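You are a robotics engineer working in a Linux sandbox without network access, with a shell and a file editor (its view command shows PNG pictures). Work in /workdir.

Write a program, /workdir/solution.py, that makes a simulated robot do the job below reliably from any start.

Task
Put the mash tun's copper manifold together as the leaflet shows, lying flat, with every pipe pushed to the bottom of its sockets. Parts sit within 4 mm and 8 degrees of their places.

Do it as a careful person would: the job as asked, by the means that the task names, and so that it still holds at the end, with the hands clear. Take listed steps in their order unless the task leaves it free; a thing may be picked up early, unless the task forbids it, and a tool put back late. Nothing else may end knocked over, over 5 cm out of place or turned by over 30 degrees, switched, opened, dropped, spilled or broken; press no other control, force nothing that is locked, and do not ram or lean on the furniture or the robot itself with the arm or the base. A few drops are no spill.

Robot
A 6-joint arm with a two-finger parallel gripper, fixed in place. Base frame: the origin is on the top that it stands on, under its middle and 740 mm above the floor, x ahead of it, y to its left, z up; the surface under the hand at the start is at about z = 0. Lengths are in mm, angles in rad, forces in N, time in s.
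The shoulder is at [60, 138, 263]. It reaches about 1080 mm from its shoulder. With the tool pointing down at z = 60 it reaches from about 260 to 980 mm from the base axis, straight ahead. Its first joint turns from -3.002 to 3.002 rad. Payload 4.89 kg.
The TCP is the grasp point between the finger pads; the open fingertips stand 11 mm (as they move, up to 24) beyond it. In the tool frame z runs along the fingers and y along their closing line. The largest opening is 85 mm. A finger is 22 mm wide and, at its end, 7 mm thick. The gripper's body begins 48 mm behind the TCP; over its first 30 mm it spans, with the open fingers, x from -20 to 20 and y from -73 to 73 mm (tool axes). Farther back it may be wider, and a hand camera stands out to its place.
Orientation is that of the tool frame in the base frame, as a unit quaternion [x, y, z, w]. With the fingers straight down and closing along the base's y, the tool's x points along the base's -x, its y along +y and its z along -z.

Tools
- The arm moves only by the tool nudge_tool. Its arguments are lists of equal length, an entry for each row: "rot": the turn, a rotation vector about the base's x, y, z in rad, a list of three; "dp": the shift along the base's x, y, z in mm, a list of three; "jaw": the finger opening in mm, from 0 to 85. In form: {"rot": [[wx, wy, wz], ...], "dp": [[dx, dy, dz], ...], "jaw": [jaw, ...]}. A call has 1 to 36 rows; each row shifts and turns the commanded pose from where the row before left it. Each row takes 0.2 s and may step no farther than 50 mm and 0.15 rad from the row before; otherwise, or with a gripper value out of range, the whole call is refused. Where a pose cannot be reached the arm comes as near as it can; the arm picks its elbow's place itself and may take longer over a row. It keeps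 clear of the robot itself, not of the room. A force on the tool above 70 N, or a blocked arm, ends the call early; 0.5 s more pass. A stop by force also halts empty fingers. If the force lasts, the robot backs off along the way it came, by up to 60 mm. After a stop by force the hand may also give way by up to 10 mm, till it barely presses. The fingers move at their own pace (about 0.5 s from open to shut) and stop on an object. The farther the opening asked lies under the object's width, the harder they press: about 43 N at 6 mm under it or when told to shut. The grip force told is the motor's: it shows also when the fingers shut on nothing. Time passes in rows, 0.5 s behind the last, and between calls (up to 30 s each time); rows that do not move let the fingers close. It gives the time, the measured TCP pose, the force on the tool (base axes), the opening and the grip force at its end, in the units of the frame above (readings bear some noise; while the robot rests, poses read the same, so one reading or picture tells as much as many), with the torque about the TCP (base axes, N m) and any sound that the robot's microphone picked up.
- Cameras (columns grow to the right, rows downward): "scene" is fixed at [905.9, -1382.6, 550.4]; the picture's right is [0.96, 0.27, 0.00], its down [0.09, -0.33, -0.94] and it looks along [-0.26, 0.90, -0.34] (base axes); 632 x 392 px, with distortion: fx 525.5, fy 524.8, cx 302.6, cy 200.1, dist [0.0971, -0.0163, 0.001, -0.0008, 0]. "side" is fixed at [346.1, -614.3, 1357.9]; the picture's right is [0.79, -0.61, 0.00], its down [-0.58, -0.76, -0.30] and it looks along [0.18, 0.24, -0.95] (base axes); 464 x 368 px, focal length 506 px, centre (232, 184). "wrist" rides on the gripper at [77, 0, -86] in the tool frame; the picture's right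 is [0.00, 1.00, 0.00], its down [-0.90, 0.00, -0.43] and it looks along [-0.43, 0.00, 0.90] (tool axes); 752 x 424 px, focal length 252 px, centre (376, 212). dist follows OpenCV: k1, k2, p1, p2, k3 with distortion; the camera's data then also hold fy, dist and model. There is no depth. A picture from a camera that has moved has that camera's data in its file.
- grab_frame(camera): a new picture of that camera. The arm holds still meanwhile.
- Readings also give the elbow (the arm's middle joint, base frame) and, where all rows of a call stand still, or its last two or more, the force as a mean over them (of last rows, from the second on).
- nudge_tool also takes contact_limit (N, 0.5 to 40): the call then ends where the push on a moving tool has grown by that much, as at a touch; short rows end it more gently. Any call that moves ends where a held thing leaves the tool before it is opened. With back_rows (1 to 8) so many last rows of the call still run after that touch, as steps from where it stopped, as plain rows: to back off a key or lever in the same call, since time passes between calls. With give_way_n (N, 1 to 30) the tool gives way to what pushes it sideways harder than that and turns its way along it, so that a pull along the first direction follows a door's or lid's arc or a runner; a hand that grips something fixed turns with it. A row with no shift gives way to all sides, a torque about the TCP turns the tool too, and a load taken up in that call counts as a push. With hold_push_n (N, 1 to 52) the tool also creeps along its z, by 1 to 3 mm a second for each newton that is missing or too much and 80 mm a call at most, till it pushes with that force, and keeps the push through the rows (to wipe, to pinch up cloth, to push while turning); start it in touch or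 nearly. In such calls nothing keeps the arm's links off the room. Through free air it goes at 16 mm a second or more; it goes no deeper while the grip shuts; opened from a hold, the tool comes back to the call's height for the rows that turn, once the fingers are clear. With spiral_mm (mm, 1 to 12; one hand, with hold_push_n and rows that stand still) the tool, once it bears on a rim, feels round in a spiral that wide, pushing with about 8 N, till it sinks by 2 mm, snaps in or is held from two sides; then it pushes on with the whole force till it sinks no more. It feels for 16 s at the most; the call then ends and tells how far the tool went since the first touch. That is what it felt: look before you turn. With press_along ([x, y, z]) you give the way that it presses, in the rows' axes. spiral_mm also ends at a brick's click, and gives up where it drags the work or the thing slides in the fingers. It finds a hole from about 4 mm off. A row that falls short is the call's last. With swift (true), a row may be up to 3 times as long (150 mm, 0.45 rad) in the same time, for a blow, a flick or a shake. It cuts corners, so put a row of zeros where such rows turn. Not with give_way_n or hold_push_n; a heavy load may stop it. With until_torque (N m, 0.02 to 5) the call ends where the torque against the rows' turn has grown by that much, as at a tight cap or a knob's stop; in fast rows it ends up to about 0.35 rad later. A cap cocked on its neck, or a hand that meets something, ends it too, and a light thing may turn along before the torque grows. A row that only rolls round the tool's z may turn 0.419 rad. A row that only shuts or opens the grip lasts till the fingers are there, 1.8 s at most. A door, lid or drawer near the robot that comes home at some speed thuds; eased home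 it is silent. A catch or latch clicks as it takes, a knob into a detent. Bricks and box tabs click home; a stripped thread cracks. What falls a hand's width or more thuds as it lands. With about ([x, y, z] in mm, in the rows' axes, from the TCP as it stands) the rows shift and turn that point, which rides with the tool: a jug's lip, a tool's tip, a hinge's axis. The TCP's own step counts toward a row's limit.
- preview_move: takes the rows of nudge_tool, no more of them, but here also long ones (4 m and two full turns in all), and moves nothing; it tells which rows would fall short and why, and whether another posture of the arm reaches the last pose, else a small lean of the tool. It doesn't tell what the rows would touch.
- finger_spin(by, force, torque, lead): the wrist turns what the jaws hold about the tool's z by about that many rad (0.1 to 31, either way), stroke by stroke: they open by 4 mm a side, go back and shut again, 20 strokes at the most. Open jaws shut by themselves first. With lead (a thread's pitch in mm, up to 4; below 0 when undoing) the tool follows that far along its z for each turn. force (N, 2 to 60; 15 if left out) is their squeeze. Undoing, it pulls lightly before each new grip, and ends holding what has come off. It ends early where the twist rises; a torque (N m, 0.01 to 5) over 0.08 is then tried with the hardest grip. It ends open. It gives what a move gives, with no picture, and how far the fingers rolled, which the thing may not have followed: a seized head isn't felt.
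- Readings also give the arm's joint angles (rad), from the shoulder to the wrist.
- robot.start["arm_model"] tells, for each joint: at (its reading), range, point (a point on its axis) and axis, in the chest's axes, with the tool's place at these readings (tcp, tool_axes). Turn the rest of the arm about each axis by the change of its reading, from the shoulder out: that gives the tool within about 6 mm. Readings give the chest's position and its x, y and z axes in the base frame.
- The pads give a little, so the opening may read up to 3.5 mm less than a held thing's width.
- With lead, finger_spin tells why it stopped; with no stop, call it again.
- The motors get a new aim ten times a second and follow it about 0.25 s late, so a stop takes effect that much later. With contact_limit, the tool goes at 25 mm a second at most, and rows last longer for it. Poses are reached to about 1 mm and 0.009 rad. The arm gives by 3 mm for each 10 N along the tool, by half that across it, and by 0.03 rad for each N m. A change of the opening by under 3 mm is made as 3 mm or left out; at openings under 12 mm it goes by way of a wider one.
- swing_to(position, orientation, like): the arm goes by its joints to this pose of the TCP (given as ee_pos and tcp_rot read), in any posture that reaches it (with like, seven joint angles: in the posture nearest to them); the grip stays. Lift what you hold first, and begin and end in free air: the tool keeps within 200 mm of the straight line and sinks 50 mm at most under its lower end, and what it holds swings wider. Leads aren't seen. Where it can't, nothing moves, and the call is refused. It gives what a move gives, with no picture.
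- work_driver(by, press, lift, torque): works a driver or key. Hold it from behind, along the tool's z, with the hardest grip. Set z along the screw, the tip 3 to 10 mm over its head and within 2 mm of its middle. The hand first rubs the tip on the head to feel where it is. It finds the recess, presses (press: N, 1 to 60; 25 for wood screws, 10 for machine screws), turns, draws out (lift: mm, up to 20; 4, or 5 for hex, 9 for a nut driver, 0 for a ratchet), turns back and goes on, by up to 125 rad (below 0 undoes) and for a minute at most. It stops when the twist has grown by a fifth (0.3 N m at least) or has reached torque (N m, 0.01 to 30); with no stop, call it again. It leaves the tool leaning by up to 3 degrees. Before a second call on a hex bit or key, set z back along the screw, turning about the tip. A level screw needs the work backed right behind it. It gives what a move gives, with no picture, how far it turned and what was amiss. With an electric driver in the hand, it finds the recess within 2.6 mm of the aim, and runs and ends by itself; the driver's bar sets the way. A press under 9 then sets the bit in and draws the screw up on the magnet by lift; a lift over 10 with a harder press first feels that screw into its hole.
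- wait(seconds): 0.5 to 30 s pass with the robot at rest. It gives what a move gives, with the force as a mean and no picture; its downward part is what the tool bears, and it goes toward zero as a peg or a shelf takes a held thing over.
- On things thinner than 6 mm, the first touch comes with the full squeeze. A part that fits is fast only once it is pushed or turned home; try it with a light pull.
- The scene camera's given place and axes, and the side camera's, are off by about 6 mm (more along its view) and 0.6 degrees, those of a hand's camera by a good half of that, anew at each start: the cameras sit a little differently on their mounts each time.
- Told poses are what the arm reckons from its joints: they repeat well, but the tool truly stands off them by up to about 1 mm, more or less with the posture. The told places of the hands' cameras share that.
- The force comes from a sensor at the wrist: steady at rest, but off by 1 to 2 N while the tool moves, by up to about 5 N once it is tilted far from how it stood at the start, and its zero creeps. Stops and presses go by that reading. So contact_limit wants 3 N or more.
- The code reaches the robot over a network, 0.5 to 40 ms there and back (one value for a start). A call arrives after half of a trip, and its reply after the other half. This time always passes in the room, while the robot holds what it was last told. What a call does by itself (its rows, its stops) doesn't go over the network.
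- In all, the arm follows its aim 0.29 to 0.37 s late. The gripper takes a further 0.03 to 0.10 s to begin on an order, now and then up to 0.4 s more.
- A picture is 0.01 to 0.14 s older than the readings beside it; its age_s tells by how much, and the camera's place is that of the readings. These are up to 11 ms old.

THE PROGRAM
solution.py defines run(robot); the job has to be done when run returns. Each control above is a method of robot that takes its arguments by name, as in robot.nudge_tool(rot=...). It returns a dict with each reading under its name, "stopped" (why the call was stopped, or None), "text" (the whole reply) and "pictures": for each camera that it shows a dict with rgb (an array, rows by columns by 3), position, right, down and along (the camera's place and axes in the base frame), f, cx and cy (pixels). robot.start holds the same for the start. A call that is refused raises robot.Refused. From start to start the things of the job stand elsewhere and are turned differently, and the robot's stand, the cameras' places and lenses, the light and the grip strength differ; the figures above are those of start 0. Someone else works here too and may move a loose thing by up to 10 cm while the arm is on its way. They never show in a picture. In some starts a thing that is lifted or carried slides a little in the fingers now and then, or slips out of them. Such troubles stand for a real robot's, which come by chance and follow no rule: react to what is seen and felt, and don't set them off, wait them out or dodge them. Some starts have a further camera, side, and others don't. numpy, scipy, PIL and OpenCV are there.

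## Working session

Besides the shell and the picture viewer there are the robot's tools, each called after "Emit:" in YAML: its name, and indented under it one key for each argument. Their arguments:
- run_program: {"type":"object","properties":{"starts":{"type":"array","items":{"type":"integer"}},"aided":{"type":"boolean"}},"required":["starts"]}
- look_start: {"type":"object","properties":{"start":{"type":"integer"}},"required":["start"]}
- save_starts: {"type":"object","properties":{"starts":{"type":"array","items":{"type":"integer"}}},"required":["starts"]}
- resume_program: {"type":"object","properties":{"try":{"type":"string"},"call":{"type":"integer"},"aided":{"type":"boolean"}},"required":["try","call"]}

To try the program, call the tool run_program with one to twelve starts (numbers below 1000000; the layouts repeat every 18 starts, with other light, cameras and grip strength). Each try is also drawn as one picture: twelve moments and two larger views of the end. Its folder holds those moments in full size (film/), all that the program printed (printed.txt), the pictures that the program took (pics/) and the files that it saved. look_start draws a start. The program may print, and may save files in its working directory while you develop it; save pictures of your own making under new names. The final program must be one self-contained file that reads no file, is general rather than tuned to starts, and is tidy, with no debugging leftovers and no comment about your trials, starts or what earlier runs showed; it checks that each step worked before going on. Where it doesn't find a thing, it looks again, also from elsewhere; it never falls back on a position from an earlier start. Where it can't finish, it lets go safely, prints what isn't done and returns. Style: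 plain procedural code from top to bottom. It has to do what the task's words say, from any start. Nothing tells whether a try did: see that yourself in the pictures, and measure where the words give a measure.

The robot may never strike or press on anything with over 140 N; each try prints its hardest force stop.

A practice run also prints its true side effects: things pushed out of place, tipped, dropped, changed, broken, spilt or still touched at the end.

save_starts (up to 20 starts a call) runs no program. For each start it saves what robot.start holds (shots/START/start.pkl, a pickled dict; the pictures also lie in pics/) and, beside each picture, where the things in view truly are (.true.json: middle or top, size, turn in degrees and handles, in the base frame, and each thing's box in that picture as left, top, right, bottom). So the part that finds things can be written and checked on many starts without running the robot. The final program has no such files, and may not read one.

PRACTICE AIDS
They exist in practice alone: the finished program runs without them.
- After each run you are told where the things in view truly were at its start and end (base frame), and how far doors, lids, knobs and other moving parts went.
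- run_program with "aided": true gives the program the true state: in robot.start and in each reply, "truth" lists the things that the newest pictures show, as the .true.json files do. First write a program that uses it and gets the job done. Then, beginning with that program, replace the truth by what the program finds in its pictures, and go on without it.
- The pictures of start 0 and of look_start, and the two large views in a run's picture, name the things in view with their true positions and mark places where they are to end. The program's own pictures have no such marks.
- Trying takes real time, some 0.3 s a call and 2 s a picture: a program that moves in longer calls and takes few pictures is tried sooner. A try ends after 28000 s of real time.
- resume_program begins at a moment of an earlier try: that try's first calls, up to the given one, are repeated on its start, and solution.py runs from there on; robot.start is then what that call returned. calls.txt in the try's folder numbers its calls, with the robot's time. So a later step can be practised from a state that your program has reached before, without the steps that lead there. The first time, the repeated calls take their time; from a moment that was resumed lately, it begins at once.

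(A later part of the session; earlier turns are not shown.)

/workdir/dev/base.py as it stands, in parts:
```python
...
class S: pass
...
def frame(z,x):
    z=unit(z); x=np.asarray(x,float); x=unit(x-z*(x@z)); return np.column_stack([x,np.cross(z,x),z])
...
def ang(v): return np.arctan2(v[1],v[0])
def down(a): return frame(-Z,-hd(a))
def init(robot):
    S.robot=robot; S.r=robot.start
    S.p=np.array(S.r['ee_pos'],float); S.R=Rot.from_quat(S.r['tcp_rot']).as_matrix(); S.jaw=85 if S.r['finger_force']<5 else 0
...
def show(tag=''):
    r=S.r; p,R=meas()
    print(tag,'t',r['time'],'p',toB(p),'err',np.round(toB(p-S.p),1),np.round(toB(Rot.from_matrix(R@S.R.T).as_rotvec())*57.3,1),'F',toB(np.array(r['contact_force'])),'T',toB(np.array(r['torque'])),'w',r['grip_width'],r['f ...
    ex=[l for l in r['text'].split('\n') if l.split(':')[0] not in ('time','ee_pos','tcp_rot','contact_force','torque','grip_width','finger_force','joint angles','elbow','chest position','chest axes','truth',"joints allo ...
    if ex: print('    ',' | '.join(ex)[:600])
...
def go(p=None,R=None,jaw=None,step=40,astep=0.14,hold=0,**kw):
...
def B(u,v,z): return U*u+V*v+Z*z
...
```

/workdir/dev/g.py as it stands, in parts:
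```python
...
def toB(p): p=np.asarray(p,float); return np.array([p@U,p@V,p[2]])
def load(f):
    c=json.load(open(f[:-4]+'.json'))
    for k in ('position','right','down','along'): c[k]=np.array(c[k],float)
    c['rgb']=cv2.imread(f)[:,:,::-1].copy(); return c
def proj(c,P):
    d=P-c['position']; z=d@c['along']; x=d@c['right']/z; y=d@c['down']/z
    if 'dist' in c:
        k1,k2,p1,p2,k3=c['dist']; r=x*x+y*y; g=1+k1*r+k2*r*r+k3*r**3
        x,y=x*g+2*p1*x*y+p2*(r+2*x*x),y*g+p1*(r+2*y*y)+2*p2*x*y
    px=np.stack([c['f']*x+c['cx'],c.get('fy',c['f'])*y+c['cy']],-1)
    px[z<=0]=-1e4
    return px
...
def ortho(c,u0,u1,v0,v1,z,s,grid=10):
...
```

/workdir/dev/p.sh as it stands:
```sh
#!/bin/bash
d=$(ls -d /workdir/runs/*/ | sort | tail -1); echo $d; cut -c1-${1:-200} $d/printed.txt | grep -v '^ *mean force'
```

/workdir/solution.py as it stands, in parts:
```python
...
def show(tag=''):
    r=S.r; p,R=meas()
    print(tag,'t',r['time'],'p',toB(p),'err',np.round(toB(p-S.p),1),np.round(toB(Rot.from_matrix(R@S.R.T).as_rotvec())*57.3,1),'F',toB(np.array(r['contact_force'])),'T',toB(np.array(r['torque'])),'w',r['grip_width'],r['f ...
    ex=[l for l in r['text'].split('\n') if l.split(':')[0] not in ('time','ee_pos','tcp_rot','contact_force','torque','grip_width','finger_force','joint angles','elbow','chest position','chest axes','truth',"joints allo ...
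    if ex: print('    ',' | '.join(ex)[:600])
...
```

Emit:
run_program:
  starts: [0]
  aided: true

```text
start 0: the program ran to its end; ended at 136 s after 103 calls; force stops 0; side effects: mf short0 is still touched; picture: runs/009_start0/film.png
truly, at the start (base frame, mm): four-way tee middle [677.0, -368.0, 22.0], turned -180.0 degrees; drilled pipe middle [450.0, -37.0, 17.0], turned -45.0 degrees; stop end middle [364.0, -123.0, 19.0], turned -45.0 degrees; drilled pipe middle [485.0, -72.0, 17.0], turned -45.0 degrees; stop end middle [400.0, -159.0, 19.0], turned -45.0 degrees; drilled pipe middle [521.0, -108.0, 17.0], turned -45.0 degrees; stop end middle [435.0, -194.0, 19.0], turned -45.0 degrees; short pipe middle [781.0, -350.0, 17.0], turned 45.0 degrees; elbow middle [558.0, -347.0, 13.0], turned -70.0 degrees; short pipe middle [816.0, -315.0, 17.0], turned 45.0 degrees; elbow middle [711.0, -476.0, 13.0], turned 51.0 degrees; riser pipe middle [881.0, -380.0, 59.0], turned -45.0 degrees; hose tail middle [945.0, -312.0, 26.0], turned 83.0 degrees; fluted roller middle [344.0, 145.0, 23.0], turned -135.0 degrees; grist tray middle [309.0, -9.0, 20.0], turned -45.0 degrees; crank middle [241.0, 63.0, 11.0], turned 45.0 degrees
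truly, at the end (base frame, mm): four-way tee middle [455.0, -388.0, 22.0], turned 138.0 degrees; drilled pipe middle [450.0, -37.0, 17.0], turned -45.0 degrees; stop end middle [364.0, -123.0, 19.0], turned -45.0 degrees; drilled pipe middle [485.0, -72.0, 17.0], turned -45.0 degrees; stop end middle [400.0, -159.0, 19.0], turned -45.0 degrees; drilled pipe middle [521.0, -108.0, 17.0], turned -45.0 degrees; stop end middle [435.0, -194.0, 19.0], turned -45.0 degrees; short pipe middle [506.0, -447.0, 13.0], turned 47.0 degrees; elbow middle [558.0, -347.0, 13.0], turned -70.0 degrees; short pipe middle [816.0, -315.0, 17.0], turned 45.0 degrees; elbow middle [711.0, -476.0, 13.0], turned 51.0 degrees; riser pipe middle [881.0, -380.0, 59.0], turned -45.0 degrees; hose tail middle [945.0, -312.0, 26.0], turned 83.0 degrees; impeller middle [877.0, -650.0, 14.0], turned -45.0 degrees; thumb nut middle [912.0, -573.0, 7.0], turned -45.0 degrees
touch t 27.5 p [700.32  40.45  28.6 ] err [0. 0. 0.] [ 0.1  0.  -0. ] F [-0.99 -0.71  0.5 ] T [ 0.09 -0.21  0.01] w 21.6 42.9 stop stopped in row 1: the force on the tool changed by as much as was asked; the commanded pose now lies on the row's line, as far along as the tool got
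     stopped in row 1: the force on the tool changed by as much as was asked; the commanded pose now lies on the row's line, as far along as the tool got
touch t 28.8 p [700.32  40.45  28.6 ] err [0.  0.  0.5] [ 0.1  0.  -0. ] F [-1.06 -0.64  0.5 ] T [ 0.09 -0.18  0.02] w 21.6 42.8 stop None
     mean force: [-1.09, 0.37, 0.45]
dz 2 dv 0 e [ 0.1  -0.13  0.1 ] zend 1.8 four-w [619.4  48.1  22. ] y134 t0 -> four-w [617.3  48.8  22. ] y134 t0 short  [659.   39.6  13. ] y44 t90 depth 18.1
dz 1.5 dv 0 e [-0.39  0.09  0.6 ] zend 1.9 four-w [617.3  48.8  22. ] y134 t0 -> four-w [615.2  49.5  22. ] y134 t0 short  [656.9  40.3  13. ] y44 t90 depth 18.1
dz 2.5 dv 0 e [-1.03 -0.41  0.  ] zend 2.8 four-w [615.2  49.5  22. ] y134 t0 -> four-w [601.7  50.2  22. ] y133 t1 short  [655.5  40.3  14. ] y44 t90 depth 5.9
dz 1 dv 0 e [0.01 0.01 0.  ] zend 1.8 four-w [613.1  48.8  22. ] y135 t0 -> four-w [610.2  48.8  22. ] y135 t0 short  [652.7  40.3  13. ] y45 t90 depth 17.6
dz 3 dv 0 e [ 0.51 -0.06  0.  ] zend 2.6 four-w [610.2  48.8  22. ] y135 t0 -> four-w [600.3  48.8  22. ] y134 t0 short  [649.8  40.3  14. ] y45 t90 depth 10.4
dz 3.5 dv 0 e [ 0.16  0.08 -0.1 ] zend 2.9 four-w [616.6  48.1  22. ] y136 t0 -> four-w [599.6  48.1  22. ] y134 t0 short  [656.9  40.3  14. ] y46 t90 depth 2.6
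dz 2 dv 1 e [ 0.08  0.01 -0.2 ] zend 1.9 four-w [599.6  48.1  22. ] y134 t0 -> four-w [597.5  48.8  22. ] y136 t0 short  [639.9  40.3  13. ] y45 t90 depth 17.7
dz 2 dv -1 e [-0.    0.23 -0.4 ] zend 1.7 four-w [597.5  48.8  22. ] y136 t0 -> four-w [595.4  48.1  22. ] y135 t0 short  [637.8  39.6  13. ] y46 t90 depth 17.6
dz 2 dv 2 e [ 0.69 -0.15  0.5 ] zend 2.0 four-w [596.8  48.1  22. ] y136 t0 -> four-w [593.3  48.8  22. ] y137 t0 short  [638.5  41.7  13. ] y46 t90 depth 15.0
dz 2 dv -2 e [0.34 0.02 0.5 ] zend 2.1 four-w [596.1  48.8  22. ] y138 t0 -> four-w [588.3  48.1  22. ] y134 t0 short  [637.1  40.3  13. ] y48 t90 depth 11.1
dz 2 dv 0 e [-0.1  -0.42  0.2 ] zend 1.6 four-w [598.2  48.1  22. ] y137 t0 -> four-w [595.4  48.1  22. ] y137 t0 short  [639.2  41.   13. ] y47 t90 depth 16.4
```

```bash
cd /workdir; dev/p.sh 230 | head -8
```

```text
/workdir/runs/009_start0/
touch t 27.5 p [700.32  40.45  28.6 ] err [0. 0. 0.] [ 0.1  0.  -0. ] F [-0.99 -0.71  0.5 ] T [ 0.09 -0.21  0.01] w 21.6 42.9 stop stopped in row 1: the force on the tool changed by as much as was asked; the commanded pose now lie
     stopped in row 1: the force on the tool changed by as much as was asked; the commanded pose now lies on the row's line, as far along as the tool got
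touch t 28.8 p [700.32  40.45  28.6 ] err [0.  0.  0.5] [ 0.1  0.  -0. ] F [-1.06 -0.64  0.5 ] T [ 0.09 -0.18  0.02] w 21.6 42.8 stop None
dz 2 dv 0 e [ 0.1  -0.13  0.1 ] zend 1.8 four-w [619.4  48.1  22. ] y134 t0 -> four-w [617.3  48.8  22. ] y134 t0 short  [659.   39.6  13. ] y44 t90 depth 18.1
dz 1.5 dv 0 e [-0.39  0.09  0.6 ] zend 1.9 four-w [617.3  48.8  22. ] y134 t0 -> four-w [615.2  49.5  22. ] y134 t0 short  [656.9  40.3  13. ] y44 t90 depth 18.1
dz 2.5 dv 0 e [-1.03 -0.41  0.  ] zend 2.8 four-w [615.2  49.5  22. ] y134 t0 -> four-w [601.7  50.2  22. ] y133 t1 short  [655.5  40.3  14. ] y44 t90 depth 5.9
dz 1 dv 0 e [0.01 0.01 0.  ] zend 1.8 four-w [613.1  48.8  22. ] y135 t0 -> four-w [610.2  48.8  22. ] y135 t0 short  [652.7  40.3  13. ] y45 t90 depth 17.6
```

```bash
cd /workdir; cat >> dev/g.py <<'EOF'
def things(i,root='shots'):
    T={}
    for f in glob.glob(f'{root}/{i}/pics/000_*.true.json'):
        for t in json.load(open(f))['things']: T[(t['name'],tuple(t['centre']))]=t
    return list(T.values())
def mid(T): return toB(np.mean([t['centre'] for t in T if t['name']=='drilled pipe'],0))
EOF
python3 -c "
import sys; sys.path.insert(0,'dev')
from g import *
ims=[]
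for i in range(18):
    T=things(i); m=mid(T)
    print(i,m[:2].round(),'  '.join('%s (%d,%d) y%d r%d'%(t['name'][:4],*(toB(t['centre'])-m)[:2],(t['yaw']+45+180)%360-180,np.hypot(*t['centre'][:2])) for t in T if t['name'] in ('four-way tee','elbow','hose tail','riser pipe')))
    im=ortho(load(f'shots/{i}/pics/000_side.png'),m[0]-150,m[0]+750,m[1]-300,m[1]+380,0,0.5,0)
    for u in (0,400,600): cv2.line(im,((u+150)//2,0),((u+150)//2,340),(0,255,0),1)
    cv2.line(im,(0,140),(450,140),(0,255,0),1)
    cv2.putText(im,str(i),(5,335),0,0.7,(0,255,255),2)
    ims.append(im[:340,:450])
ims=ims[:16]
cv2.imwrite('tmp/a.png',np.vstack([np.hstack(ims[r:r+4]) for r in range(0,16,4)]))
"
```

```text
0 [394. 292.] four (344,-73) y-135 r770  elbo (245,-142) y-25 r657  elbo (445,-125) y96 r855  rise (497,62) y0 r959  hose (494,155) y128 r995
1 [444. 342.] four (141,-69) y-173 r646  elbo (497,213) y19 r1093  elbo (564,-80) y-105 r1041  rise (497,62) y0 r1025  hose (238,-167) y35 r704
2 [294. 342.] four (478,-168) y90 r792  elbo (132,-14) y154 r537  elbo (304,-42) y174 r669  rise (497,62) y0 r889  hose (568,-8) y-68 r924
3 [394. 292.] four (174,-31) y18 r626  elbo (473,-158) y108 r877  elbo (268,-81) y141 r695  rise (497,62) y0 r959  hose (452,-80) y-108 r872
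4 [344. 292.] four (369,-47) y-87 r754  elbo (216,-113) y-111 r588  elbo (603,75) y-169 r1016  rise (497,62) y0 r913  hose (366,-159) y118 r722
5 [394. 342.] four (194,-265) y-5 r593  elbo (562,58) y86 r1037  elbo (139,-98) y91 r586  rise (497,61) y0 r978  hose (332,-119) y-157 r759
6 [394. 342.] four (309,29) y10 r795  elbo (110,-61) y10 r577  elbo (483,-103) y-178 r909  rise (497,61) y0 r978  hose (280,-146) y99 r703
7 [444. 342.] four (30,-208) y-101 r492  elbo (596,8) y-39 r1098  elbo (266,2) y-15 r789  rise (497,62) y0 r1025  hose (486,-126) y-33 r955
8 [294. 342.] four (146,-75) y-121 r514  elbo (280,13) y27 r676  elbo (246,-62) y-77 r608  rise (497,62) y0 r889  hose (445,-41) y162 r798
9 [444. 292.] four (65,-182) y-64 r521  elbo (510,193) y59 r1070  elbo (118,-75) y161 r603  rise (497,61) y0 r1006  hose (325,-31) y72 r813
10 [444. 292.] four (415,-53) y58 r892  elbo (221,-120) y97 r687  elbo (597,4) y51 r1082  rise (497,61) y0 r1006  hose (362,-145) y81 r819
11 [344. 342.] four (122,-186) y-4 r491  elbo (497,-107) y137 r873  elbo (556,51) y59 r982  rise (497,61) y0 r933  hose (255,-159) y-132 r626
12 [394. 342.] four (339,-187) y20 r749  elbo (160,24) y-176 r664  elbo (585,-47) y93 r1022  rise (497,61) y0 r978  hose (566,-200) y131 r971
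13 [444. 292.] four (211,-42) y1 r701  elbo (343,-164) y-62 r797  elbo (209,29) y166 r728  rise (497,61) y0 r1006  hose (534,113) y-57 r1059
14 [444. 292.] four (232,-11) y84 r732  elbo (300,-116) y121 r765  elbo (183,-198) y16 r634  rise (497,61) y0 r1006  hose (344,-45) y104 r826
15 [444. 292.] four (146,28) y-173 r671  elbo (584,-80) y-129 r1050  elbo (246,60) y150 r775  rise (497,61) y0 r1006  hose (223,-30) y-78 r716
16 [444. 292.] four (129,-53) y-86 r621  elbo (252,-82) y7 r727  elbo (564,57) y-63 r1068  rise (497,61) y0 r1006  hose (155,17) y34 r674
17 [394. 342.] four (295,63) y36 r799  elbo (486,185) y108 r1026  elbo (255,-229) y52 r659  rise (497,61) y0 r978  hose (341,-59) y-160 r788
```

View /workdir/tmp/a.png

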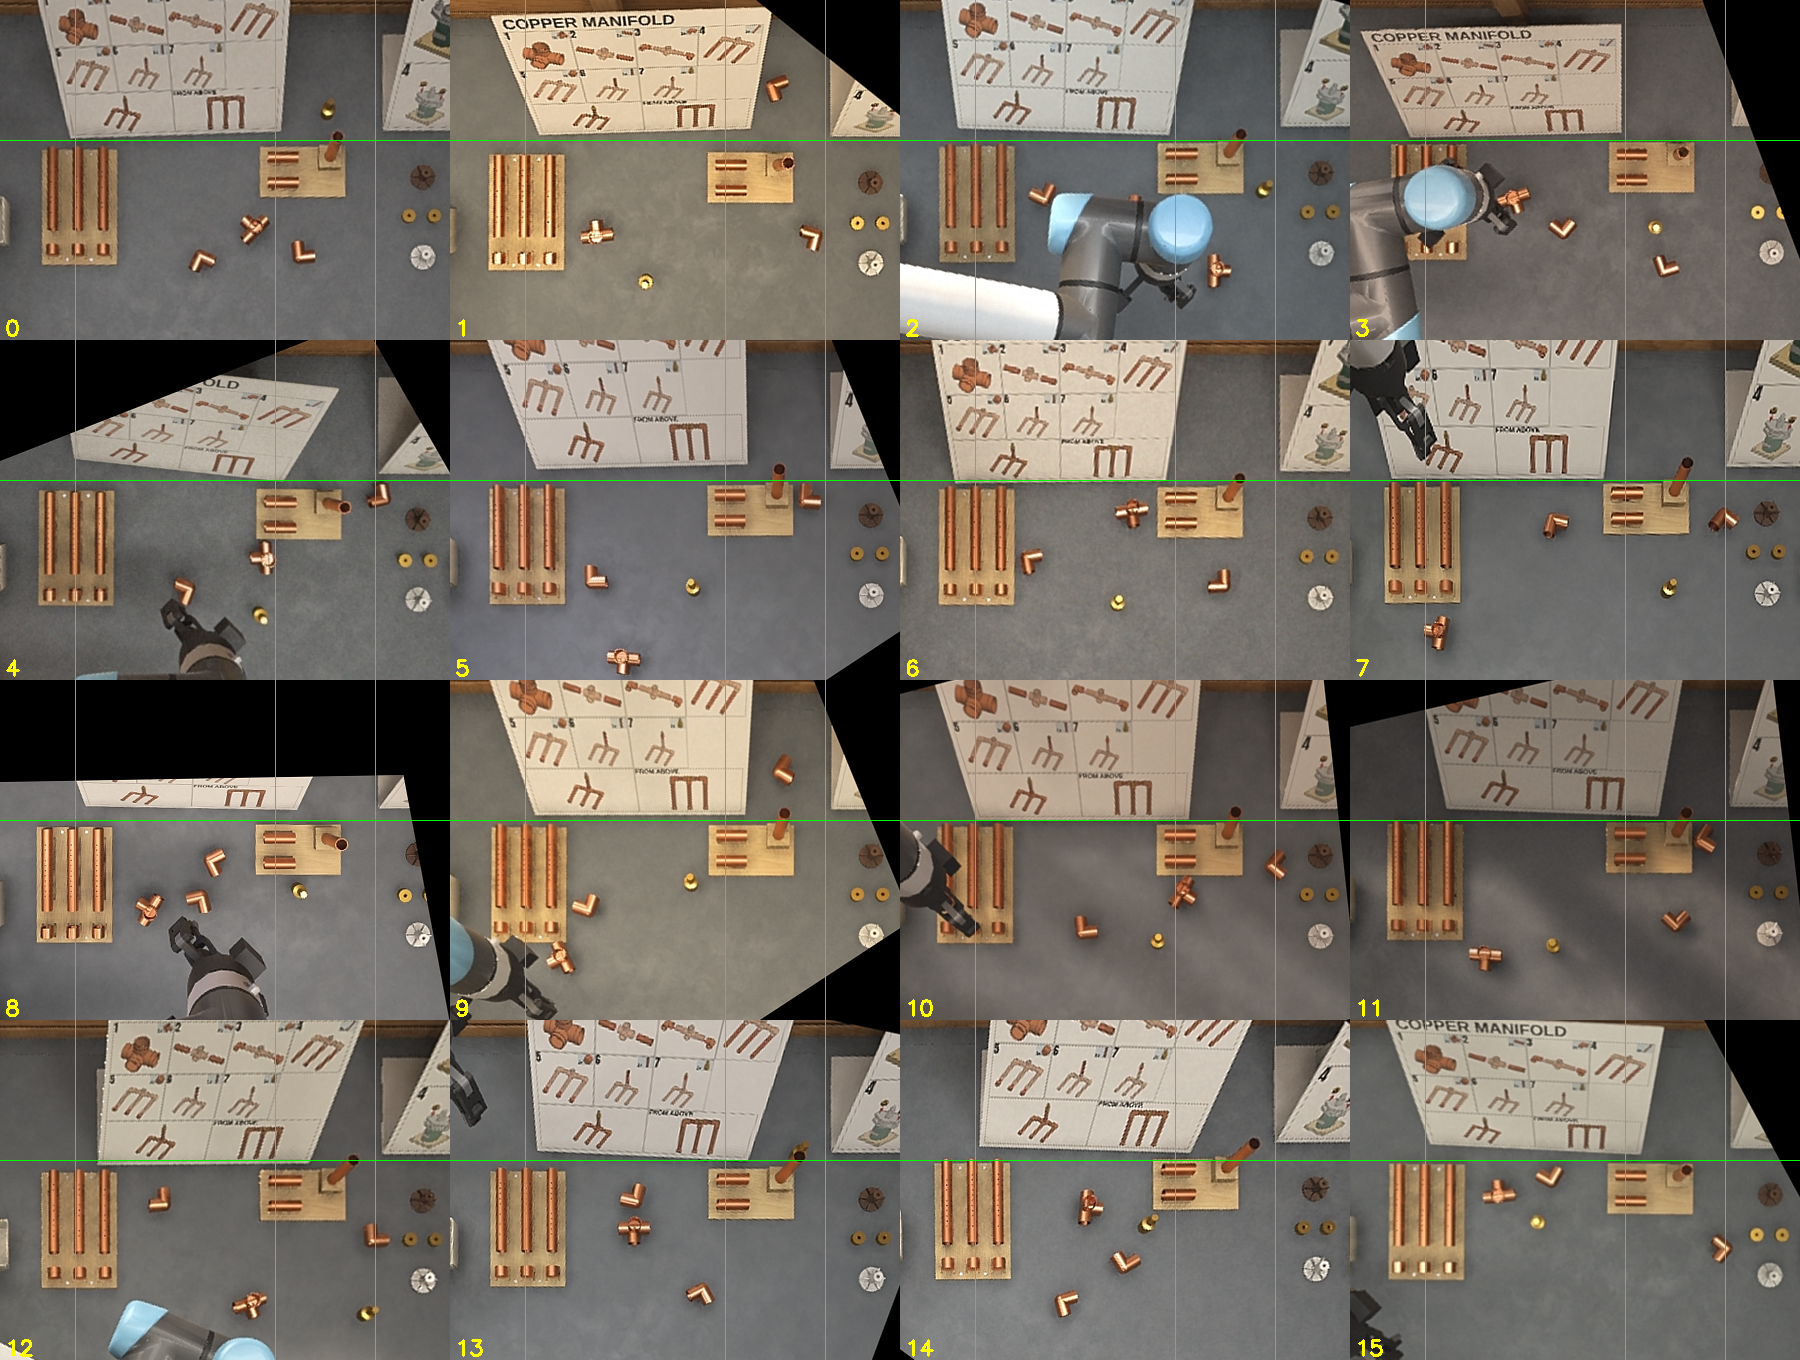

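```bash
cd /workdir; cat > dev/e1.py <<'EOF'
def run(robot):
    init(robot)
    go(B(450,100,420),down(ang(U)))
    c=robot.start['pictures']['side']; P=c['position']+c['along']*470
    R0=frame(U,V)
    go(B(600,-100,600),frame(U,-Z)); show()
    go(P+U*110,frame(U,-Z)); show()
    for j in (85,50,22):
        go(jaw=j,hold=2); robot.grab_frame(camera='side'); print('POSE',S.r['ee_pos'],S.r['tcp_rot'],S.r['grip_width'])
    go(R=frame(U,V)); show()
    for j in (22,85):
        go(jaw=j,hold=2); robot.grab_frame(camera='side'); print('POSE',S.r['ee_pos'],S.r['tcp_rot'],S.r['grip_width'])
    go(B(600,-100,600),frame(U,-Z)); go(B(600,0,200),down(ang(U)))
    for j in (85,60,43,26,22,0):
        go(B(600,0,40),jaw=j,hold=2); go(B(600,0,27)); go(B(600,0,5),contact_limit=4); go(hold=2); show('tip')
        robot.grab_frame(camera='wrist')
        go(B(600,0,40))
EOF
cat dev/base.py dev/e1.py > solution.py
```

```text
(no output)
```

Emit:
run_program:
  starts: [0]

```text
start 0: the program ran to its end; ended at 61 s after 52 calls; force stops 0; side effects: none; picture: runs/010_start0/film.png
truly, at the start (base frame, mm): four-way tee middle [677.0, -368.0, 22.0], turned -180.0 degrees; drilled pipe middle [450.0, -37.0, 17.0], turned -45.0 degrees; stop end middle [364.0, -123.0, 19.0], turned -45.0 degrees; drilled pipe middle [485.0, -72.0, 17.0], turned -45.0 degrees; stop end middle [400.0, -159.0, 19.0], turned -45.0 degrees; drilled pipe middle [521.0, -108.0, 17.0], turned -45.0 degrees; stop end middle [435.0, -194.0, 19.0], turned -45.0 degrees; short pipe middle [781.0, -350.0, 17.0], turned 45.0 degrees; elbow middle [558.0, -347.0, 13.0], turned -70.0 degrees; short pipe middle [816.0, -315.0, 17.0], turned 45.0 degrees; elbow middle [711.0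, -476.0, 13.0], turned 51.0 degrees; riser pipe middle [881.0, -380.0, 59.0], turned -45.0 degrees; hose tail middle [945.0, -312.0, 26.0], turned 83.0 degrees; fluted roller middle [344.0, 145.0, 23.0], turned -135.0 degrees; grist tray middle [309.0, -9.0, 20.0], turned -45.0 degrees; crank middle [241.0, 63.0, 11.0], turned 45.0 degrees
truly, at the end (base frame, mm): four-way tee middle [677.0, -368.0, 22.0], turned -180.0 degrees; drilled pipe middle [450.0, -37.0, 17.0], turned -45.0 degrees; stop end middle [364.0, -123.0, 19.0], turned -45.0 degrees; drilled pipe middle [485.0, -72.0, 17.0], turned -45.0 degrees; stop end middle [400.0, -159.0, 19.0], turned -45.0 degrees; drilled pipe middle [521.0, -108.0, 17.0], turned -45.0 degrees; stop end middle [435.0, -194.0, 19.0], turned -45.0 degrees; short pipe middle [781.0, -350.0, 17.0], turned 45.0 degrees; elbow middle [558.0, -347.0, 13.0], turned -70.0 degrees; short pipe middle [816.0, -315.0, 17.0], turned 45.0 degrees; elbow middle [711.0, -476.0, 13.0], turned 51.0 degrees; riser pipe middle [881.0, -380.0, 59.0], turned -45.0 degrees; hose tail middle [945.0, -312.0, 26.0], turned 83.0 degrees; grist tray middle [309.0, -9.0, 20.0], turned -45.0 degrees
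 t 6.0 p [599.91 -98.85 599.6 ] err [-0.1  1.1 -0.4] [-0.2  0.3  0. ] F [ 1.27 -2.97  2.9 ] T [-0.03  0.35  0.42] w 85.2 0.0 stop None
 t 8.5 p [769.69 -46.17 910.4 ] err [-0.3  1.4  0.1] [-0.1  0.2  0.1] F [ 0.42 -2.97  1.4 ] T [-0.06  0.13  0.43] w 85.2 0.1 stop None
POSE [511.8, -576.9, 910.2] [0.269, 0.655, -0.27, 0.653] 85.2
POSE [511.8, -577.0, 910.1] [0.269, 0.655, -0.27, 0.653] 50.0
POSE [511.8, -577.0, 910.1] [0.269, 0.655, -0.271, 0.653] 22.0
 t 15.9 p [769.83 -46.17 910.2 ] err [-0.2  1.4 -0.1] [0.  0.  0.1] F [ 1.34 -2.9   1.3 ] T [-0.02  0.12  0.41] w 22.0 0.1 stop None
POSE [511.7, -577.0, 910.3] [0.653, 0.272, 0.271, 0.653] 22.0
POSE [511.7, -577.1, 910.2] [0.653, 0.272, 0.271, 0.653] 85.2
tip t 31.1 p [599.63   1.56  11.  ] err [-0.   0.1  0. ] [-0.1 -0.  -0. ] F [-0.92 -0.21 -0.1 ] T [ 0.03 -0.13  0.01] w 85.2 0.2 stop None
     mean force: [-0.68, 0.37, -0.02]
tip t 37.0 p [600.26  -0.07  18.9 ] err [-0.1  0.1  0. ] [-0.1 -0.  -0.1] F [-0.49  0.07  0.9 ] T [-0.03 -0.07 -0.01] w 60.4 0.1 stop None
     mean force: [0.01, 0.54, 1.21]
tip t 42.9 p [599.98   0.07  22.2 ] err [0. 0. 0.] [-0.1 -0.  -0.1] F [-0.99  0.85  0.6 ] T [-0.13 -0.13  0.01] w 43.2 0.1 stop None
     mean force: [-0.2, 1.34, 0.94]
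tip t 48.6 p [600.05   0.28  23.8 ] err [0.1 0.1 0. ] [-0.1 -0.  -0.1] F [-1.2  -0.21  1.4 ] T [ 0.01 -0.17  0.01] w 26.4 0.0 stop None
     mean force: [-0.99, 0.49, 1.22]
tip t 54.3 p [600.33   0.28  24.  ] err [0. 0. 0.] [-0.2 -0.2 -0.1] F [-0.07 -0.35  0.7 ] T [ 0.05 -0.02  0.02] w 22.4 0.1 stop None
     mean force: [-0.24, -0.41, 0.95]
tip t 60.0 p [600.12  -0.78  24.  ] err [-0.1 -0.1  0. ] [-0.   0.1 -0.1] F [0.28 0.28 0.3 ] T [-0.03  0.04  0.01] w 0.0 30.6 stop None
     mean force: [0.34, 0.03, 0.38]
```

```bash
cd /workdir; cat > tmp/s.py <<'EOF'
import sys; sys.path.insert(0,'dev')
from g import *
from scipy.spatial.transform import Rotation as Rot
d=sorted(glob.glob('runs/*'))[-1]
L=[l for l in open(d+'/printed.txt') if l.startswith('POSE')]
F=sorted(glob.glob(d+'/pics/*side.png'))[1:]
ims=[]
for k,(l,f) in enumerate(zip(L,F)):
    p,q,w=eval(l[5:].replace('] ','],')); R=Rot.from_quat(q).as_matrix(); c=load(f); s=2.5
    a,z=np.meshgrid(np.arange(-120,120,1/s),np.arange(-310,40,1/s))
    P=np.array(p)+a[...,None]*R[:,1 if k<3 else 0]+z[...,None]*R[:,2]
    px=(proj(c,P)-.5).astype(np.float32); im=cv2.remap(c['rgb'][:,:,::-1].copy(),px[...,0],px[...,1],cv2.INTER_CUBIC)
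    im=(255*(im/255.)**0.6).astype(np.uint8)
    for aa in range(-120,120,20):
        for zz in range(-300,40,20): cv2.circle(im,(int((aa+120)*s),int((zz+310)*s)),3 if aa==0 or zz%100==0 else 1,(0,255,255),-1)
    ims.append(im)
cv2.imwrite('tmp/a.png',np.hstack([ims[i] for i in (0,2,3)]))
EOF
python3 tmp/s.py; dev/p.sh 130 | grep tip
```

```text
tip t 31.1 p [599.63   1.56  11.  ] err [-0.   0.1  0. ] [-0.1 -0.  -0. ] F [-0.92 -0.21 -0.1 ] T [ 0.03 -0.13  0.01] w 85.2 0.2 s
tip t 37.0 p [600.26  -0.07  18.9 ] err [-0.1  0.1  0. ] [-0.1 -0.  -0.1] F [-0.49  0.07  0.9 ] T [-0.03 -0.07 -0.01] w 60.4 0.1 s
tip t 42.9 p [599.98   0.07  22.2 ] err [0. 0. 0.] [-0.1 -0.  -0.1] F [-0.99  0.85  0.6 ] T [-0.13 -0.13  0.01] w 43.2 0.1 stop No
tip t 48.6 p [600.05   0.28  23.8 ] err [0.1 0.1 0. ] [-0.1 -0.  -0.1] F [-1.2  -0.21  1.4 ] T [ 0.01 -0.17  0.01] w 26.4 0.0 stop
tip t 54.3 p [600.33   0.28  24.  ] err [0. 0. 0.] [-0.2 -0.2 -0.1] F [-0.07 -0.35  0.7 ] T [ 0.05 -0.02  0.02] w 22.4 0.1 stop No
tip t 60.0 p [600.12  -0.78  24.  ] err [-0.1 -0.1  0. ] [-0.   0.1 -0.1] F [0.28 0.28 0.3 ] T [-0.03  0.04  0.01] w 0.0 30.6 stop
```

View /workdir/tmp/a.png

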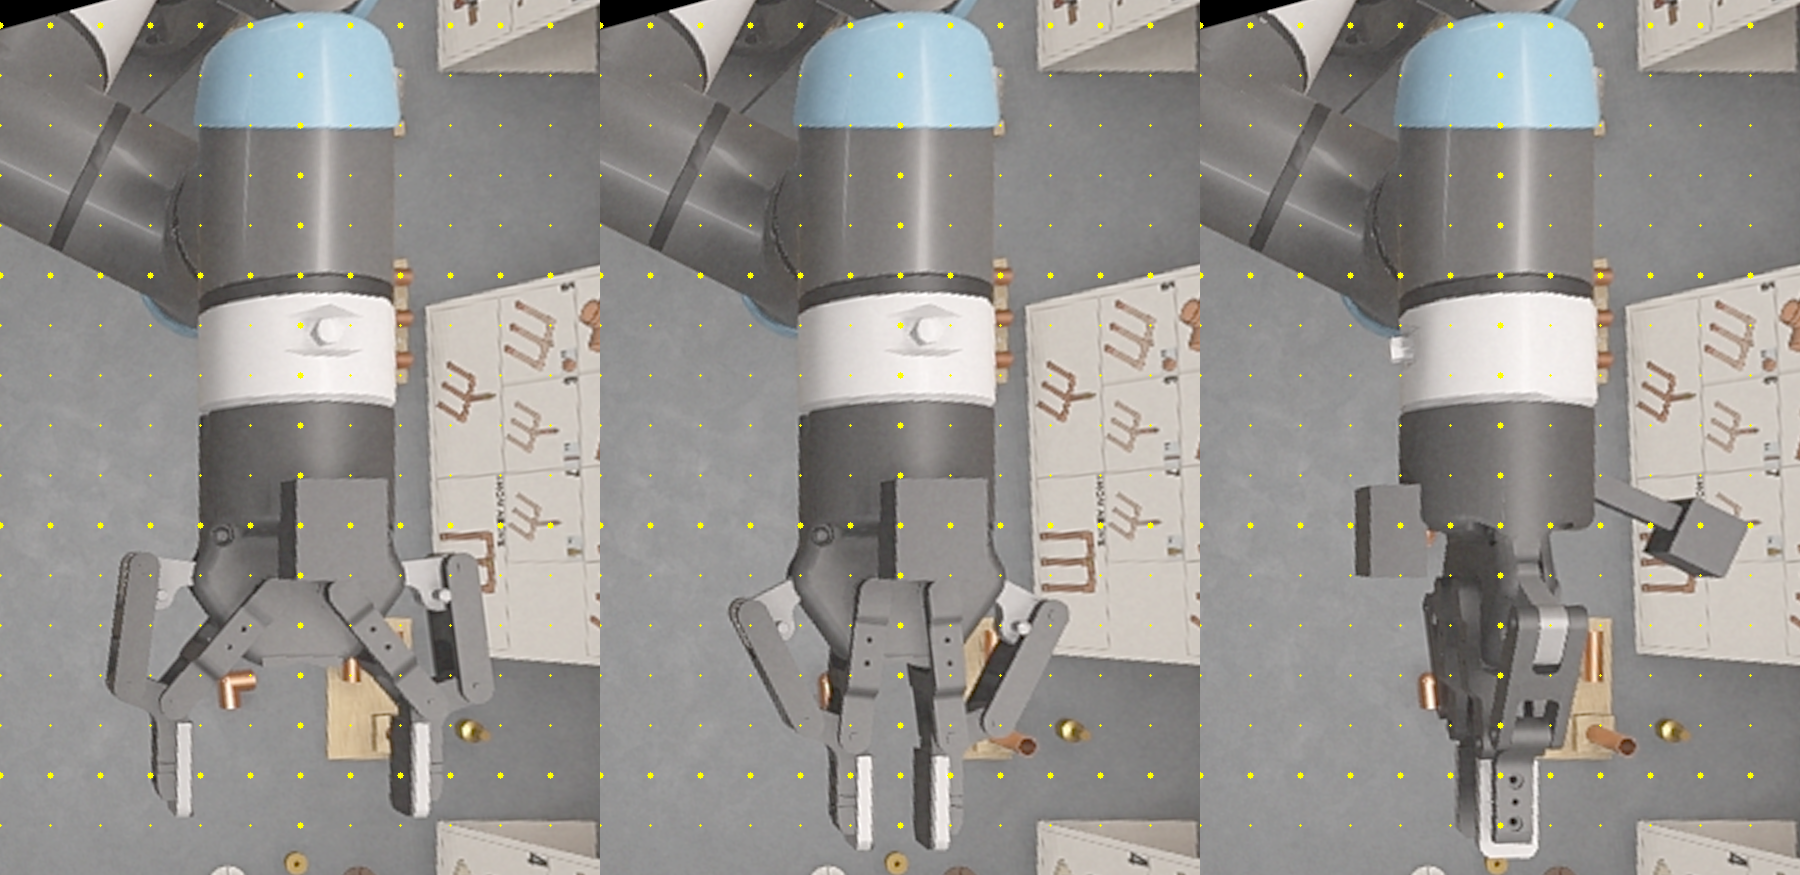

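```bash
cd /workdir; mkdir -p src; cat > src/00_head.py <<'EOF'
"""Put the mash tun's copper manifold together, in the order of its leaflet.

The joints are loose slip fits, so the manifold is built where it is to stay: flat on the
bench, with its back along the edge of the screwed-down pipe board, which takes the pushes.
Every part is found, and every joint is checked, by fitting its outline in the wrist camera.
Lengths are in mm and angles in rad, in the robot's base frame.
"""
from types import SimpleNamespace

import cv2
import numpy as np
from scipy import ndimage
from scipy.optimize import least_squares
from scipy.spatial.transform import Rotation

X, Y, Z = np.eye(3)
st = SimpleNamespace()


class Trouble(Exception):
    """A step did not work."""


# ---------------------------------------------------------------- geometry

def unit(v):
    return v / np.linalg.norm(v, axis=-1, keepdims=True)


def wrap(angle):
    return (angle + np.pi) % (2 * np.pi) - np.pi


def level(angle):
    """The level unit vector with this bearing."""
    return np.array([np.cos(angle), np.sin(angle), 0.0])


def bearing(v):
    return np.arctan2(v[1], v[0])


def flat(v):
    return v * np.array([1.0, 1.0, 0.0])


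def turn(rotvec):
    return Rotation.from_rotvec(rotvec).as_matrix()


def rotvec(R):
    return Rotation.from_matrix(R).as_rotvec()


def hand(heading, lean=(0.0, 0.0, 0.0)):
    """The tool pointing down with its camera looking along `heading`, then leant."""
    x = -level(heading)
    return turn(lean) @ np.column_stack([x, np.cross(-Z, x), -Z])


def heading_and_lean(R):
    axis = np.cross(-Z, R[:, 2])
    lean = axis / np.sinc(np.arccos(np.clip(-R[2, 2], -1, 1)) / np.pi)
    return bearing(-(turn(-lean) @ R)[:, 0]), lean


EOF
cat > src/10_arm.py <<'EOF'
# ---------------------------------------------------------------- the arm

def read_arm(model):
    """Link lengths and joint ranges from the robot's description of itself."""
    point, axis = np.array(model["point"]), np.array(model["axis"])
    tcp, tool_z = np.array(model["tcp"]), np.array(model["tool_axes"])[2]
    side = axis[1]
    radial = np.cross(side, Z)

    def span(a, b):
        return np.linalg.norm(np.cross(point[b] - point[a], side))

    tool = (tcp - point[5]) @ tool_z
    st.arm = SimpleNamespace(
        shoulder=point[1] @ radial, height=st.reply["chest position"][2] + point[1][2],
        upper=span(1, 3), fore=span(3, 4), tool=tool, aside=point[5] @ side,
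        wrist_side=(point[5] - point[4]) @ side, wrist=np.linalg.norm(tcp - tool * tool_z - point[5]),
        bend=model["range"][3], roll=model["range"][6][1])


def posture(p, R):
    """Where the arm's wrist is for a tool pose, and how much reach and roll are left."""
    a = st.arm
    hub = p - a.tool * R[:, 2]
    base = bearing(hub) - np.arcsin(min(1.0, a.aside / np.hypot(hub[0], hub[1])))
    radial, side = level(base), level(base + np.pi / 2)
    back = unit(np.cross(side, R[:, 2]))
    wrist = hub + a.wrist * back
    stretch = np.hypot(wrist @ radial - a.shoulder, wrist[2] - a.height)
    longest, shortest = np.sqrt(a.upper ** 2 + a.fore ** 2 + 2 * a.upper * a.fore * np.cos(a.bend))
    roll = np.arctan2(np.cross(back, R[:, 0]) @ R[:, 2], back @ R[:, 0])
    spare = min(longest - stretch, stretch - shortest, np.hypot(p[0], p[1]) - 285.0)
    return SimpleNamespace(base=base, roll=roll, spare=spare, hub=hub, wrist=wrist,
                           forearm=wrist - a.wrist_side * side)


def reachable(p, R, spare=4.0):
    q = posture(p, R)
    return q.spare > spare and abs(q.roll) < st.arm.roll - 0.08


def tool_pose():
    """The measured pose of the tool."""
    return np.array(st.reply["ee_pos"], float), Rotation.from_quat(st.reply["tcp_rot"]).as_matrix()


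def path(p0, R0, p1, R1, step, swing=0.14):
    """Poses along a straight way, with the wrist rolled the way round that its joint allows."""
    ends = []
    for p, R in ((p0, R0), (p1, R1)):
        q = posture(p, R)
        heading, lean = heading_and_lean(R)
        ends.append((q.base - q.roll + wrap(heading - q.base + q.roll), lean))
    (h0, l0), (h1, l1) = ends
    angle = abs(h1 - h0) + np.linalg.norm(l1 - l0)
    n = int(np.ceil(max(np.linalg.norm(p1 - p0) / step, angle / swing, 1e-6)))
    return [(p0 + (p1 - p0) * t, hand(h0 + (h1 - h0) * t, l0 + (l1 - l0) * t))
            for t in np.arange(1, n + 1) / n]


def move(*legs, jaw=None, step=45.0, rest=0, **limits):
    """Go through poses (p, R) or (p, R, step); True if nothing stopped the arm."""
    if jaw is not None:
        st.jaw = float(np.clip(jaw, 0.0, 85.0))
    poses = [(st.p, st.R)]
    for leg in legs:
        if len(poses) > 1:
            poses.append(poses[-1])
        poses += path(*poses[-1], leg[0], leg[1], leg[2] if len(leg) > 2 else step)
    poses += [poses[-1]] * max(rest, 2 - len(poses))
    for k in range(0, len(poses) - 1, 36):
        pairs = list(zip(poses[k:k + 36], poses[k + 1:k + 37]))
        st.reply = st.robot.nudge_tool(
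            rot=[rotvec(b[1] @ a[1].T).tolist() for a, b in pairs],
            dp=[(b[0] - a[0]).tolist() for a, b in pairs], jaw=[st.jaw] * len(pairs), **limits)
        st.p, st.R = pairs[-1][1]
        if st.reply["stopped"] or "out of reach" in st.reply["text"]:
            st.p, st.R = tool_pose()
            return False
    return True


EOF
cat > dev/collect.py <<'EOF'
import pickle
U=level(-np.pi/4); V=level(np.pi/4)
CAM=np.array([77,0,-86.])
def run(robot):
    st.robot=robot; st.reply=robot.start; st.p,st.R=tool_pose(); st.jaw=85.
    read_arm(robot.start['arm_model']); print(st.arm)
    T=robot.start['truth']; m=flat(np.mean([t['centre'] for t in T if t['name']=='drilled pipe'],0))
    out=[]
    def shot(tag):
        r=robot.grab_frame(camera='wrist'); q=posture(*tool_pose())
        print(tag,st.reply['time'],np.round(tool_pose()[0]-st.p,1),st.reply['stopped'],'%.3f %.3f spare %.0f'%(q.base,q.roll,q.spare),st.reply['joint angles'])
        out.append(dict(tag=tag,pic=r['pictures']['wrist'],pose=tool_pose(),truth=r['truth'],jaw=st.reply['grip_width']))
    def cam(u,v,z,h,lean=np.zeros(3)):
        R=hand(h,lean); return m+U*u+V*v+Z*z-R@CAM,R
    move((np.array([430,0,380.]),hand(0))); shot('out')
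    hv=np.pi/4
    for k,a in enumerate([(0,-110,200,hv),(-70,-35,200,hv-np.pi/2),(0,0,300,hv-np.pi),(40,-120,190,hv+0.9)]):
        move(cam(*a)); shot('cal')
    move(cam(220,-200,380,hv)); shot('sur')
    move(cam(330,-60,400,hv)); shot('sur')
    move(cam(430,-130,400,-0.2,level(-0.2-np.pi/2)*0.2)); shot('sur')
    for t in T:
        c=np.array(t['centre'])
        if t['name'] in ('four-way tee','elbow','hose tail') and np.hypot(*c[:2])<900 and (c-m)@V<40 and (c-m)@U<420:
            move((flat(c)+Z*140+V*10,hand(hv))); shot('close')
    move((m+U*406+V*30+Z*150,hand(hv-np.pi/2))); shot('close')
    pickle.dump(dict(shots=out,truth=T,start={k:v for k,v in robot.start.items() if k!='pictures'}),open('set.pkl','wb'))
EOF
cat src/00_head.py src/10_arm.py dev/collect.py > solution.py
```

```text
(no output)
```

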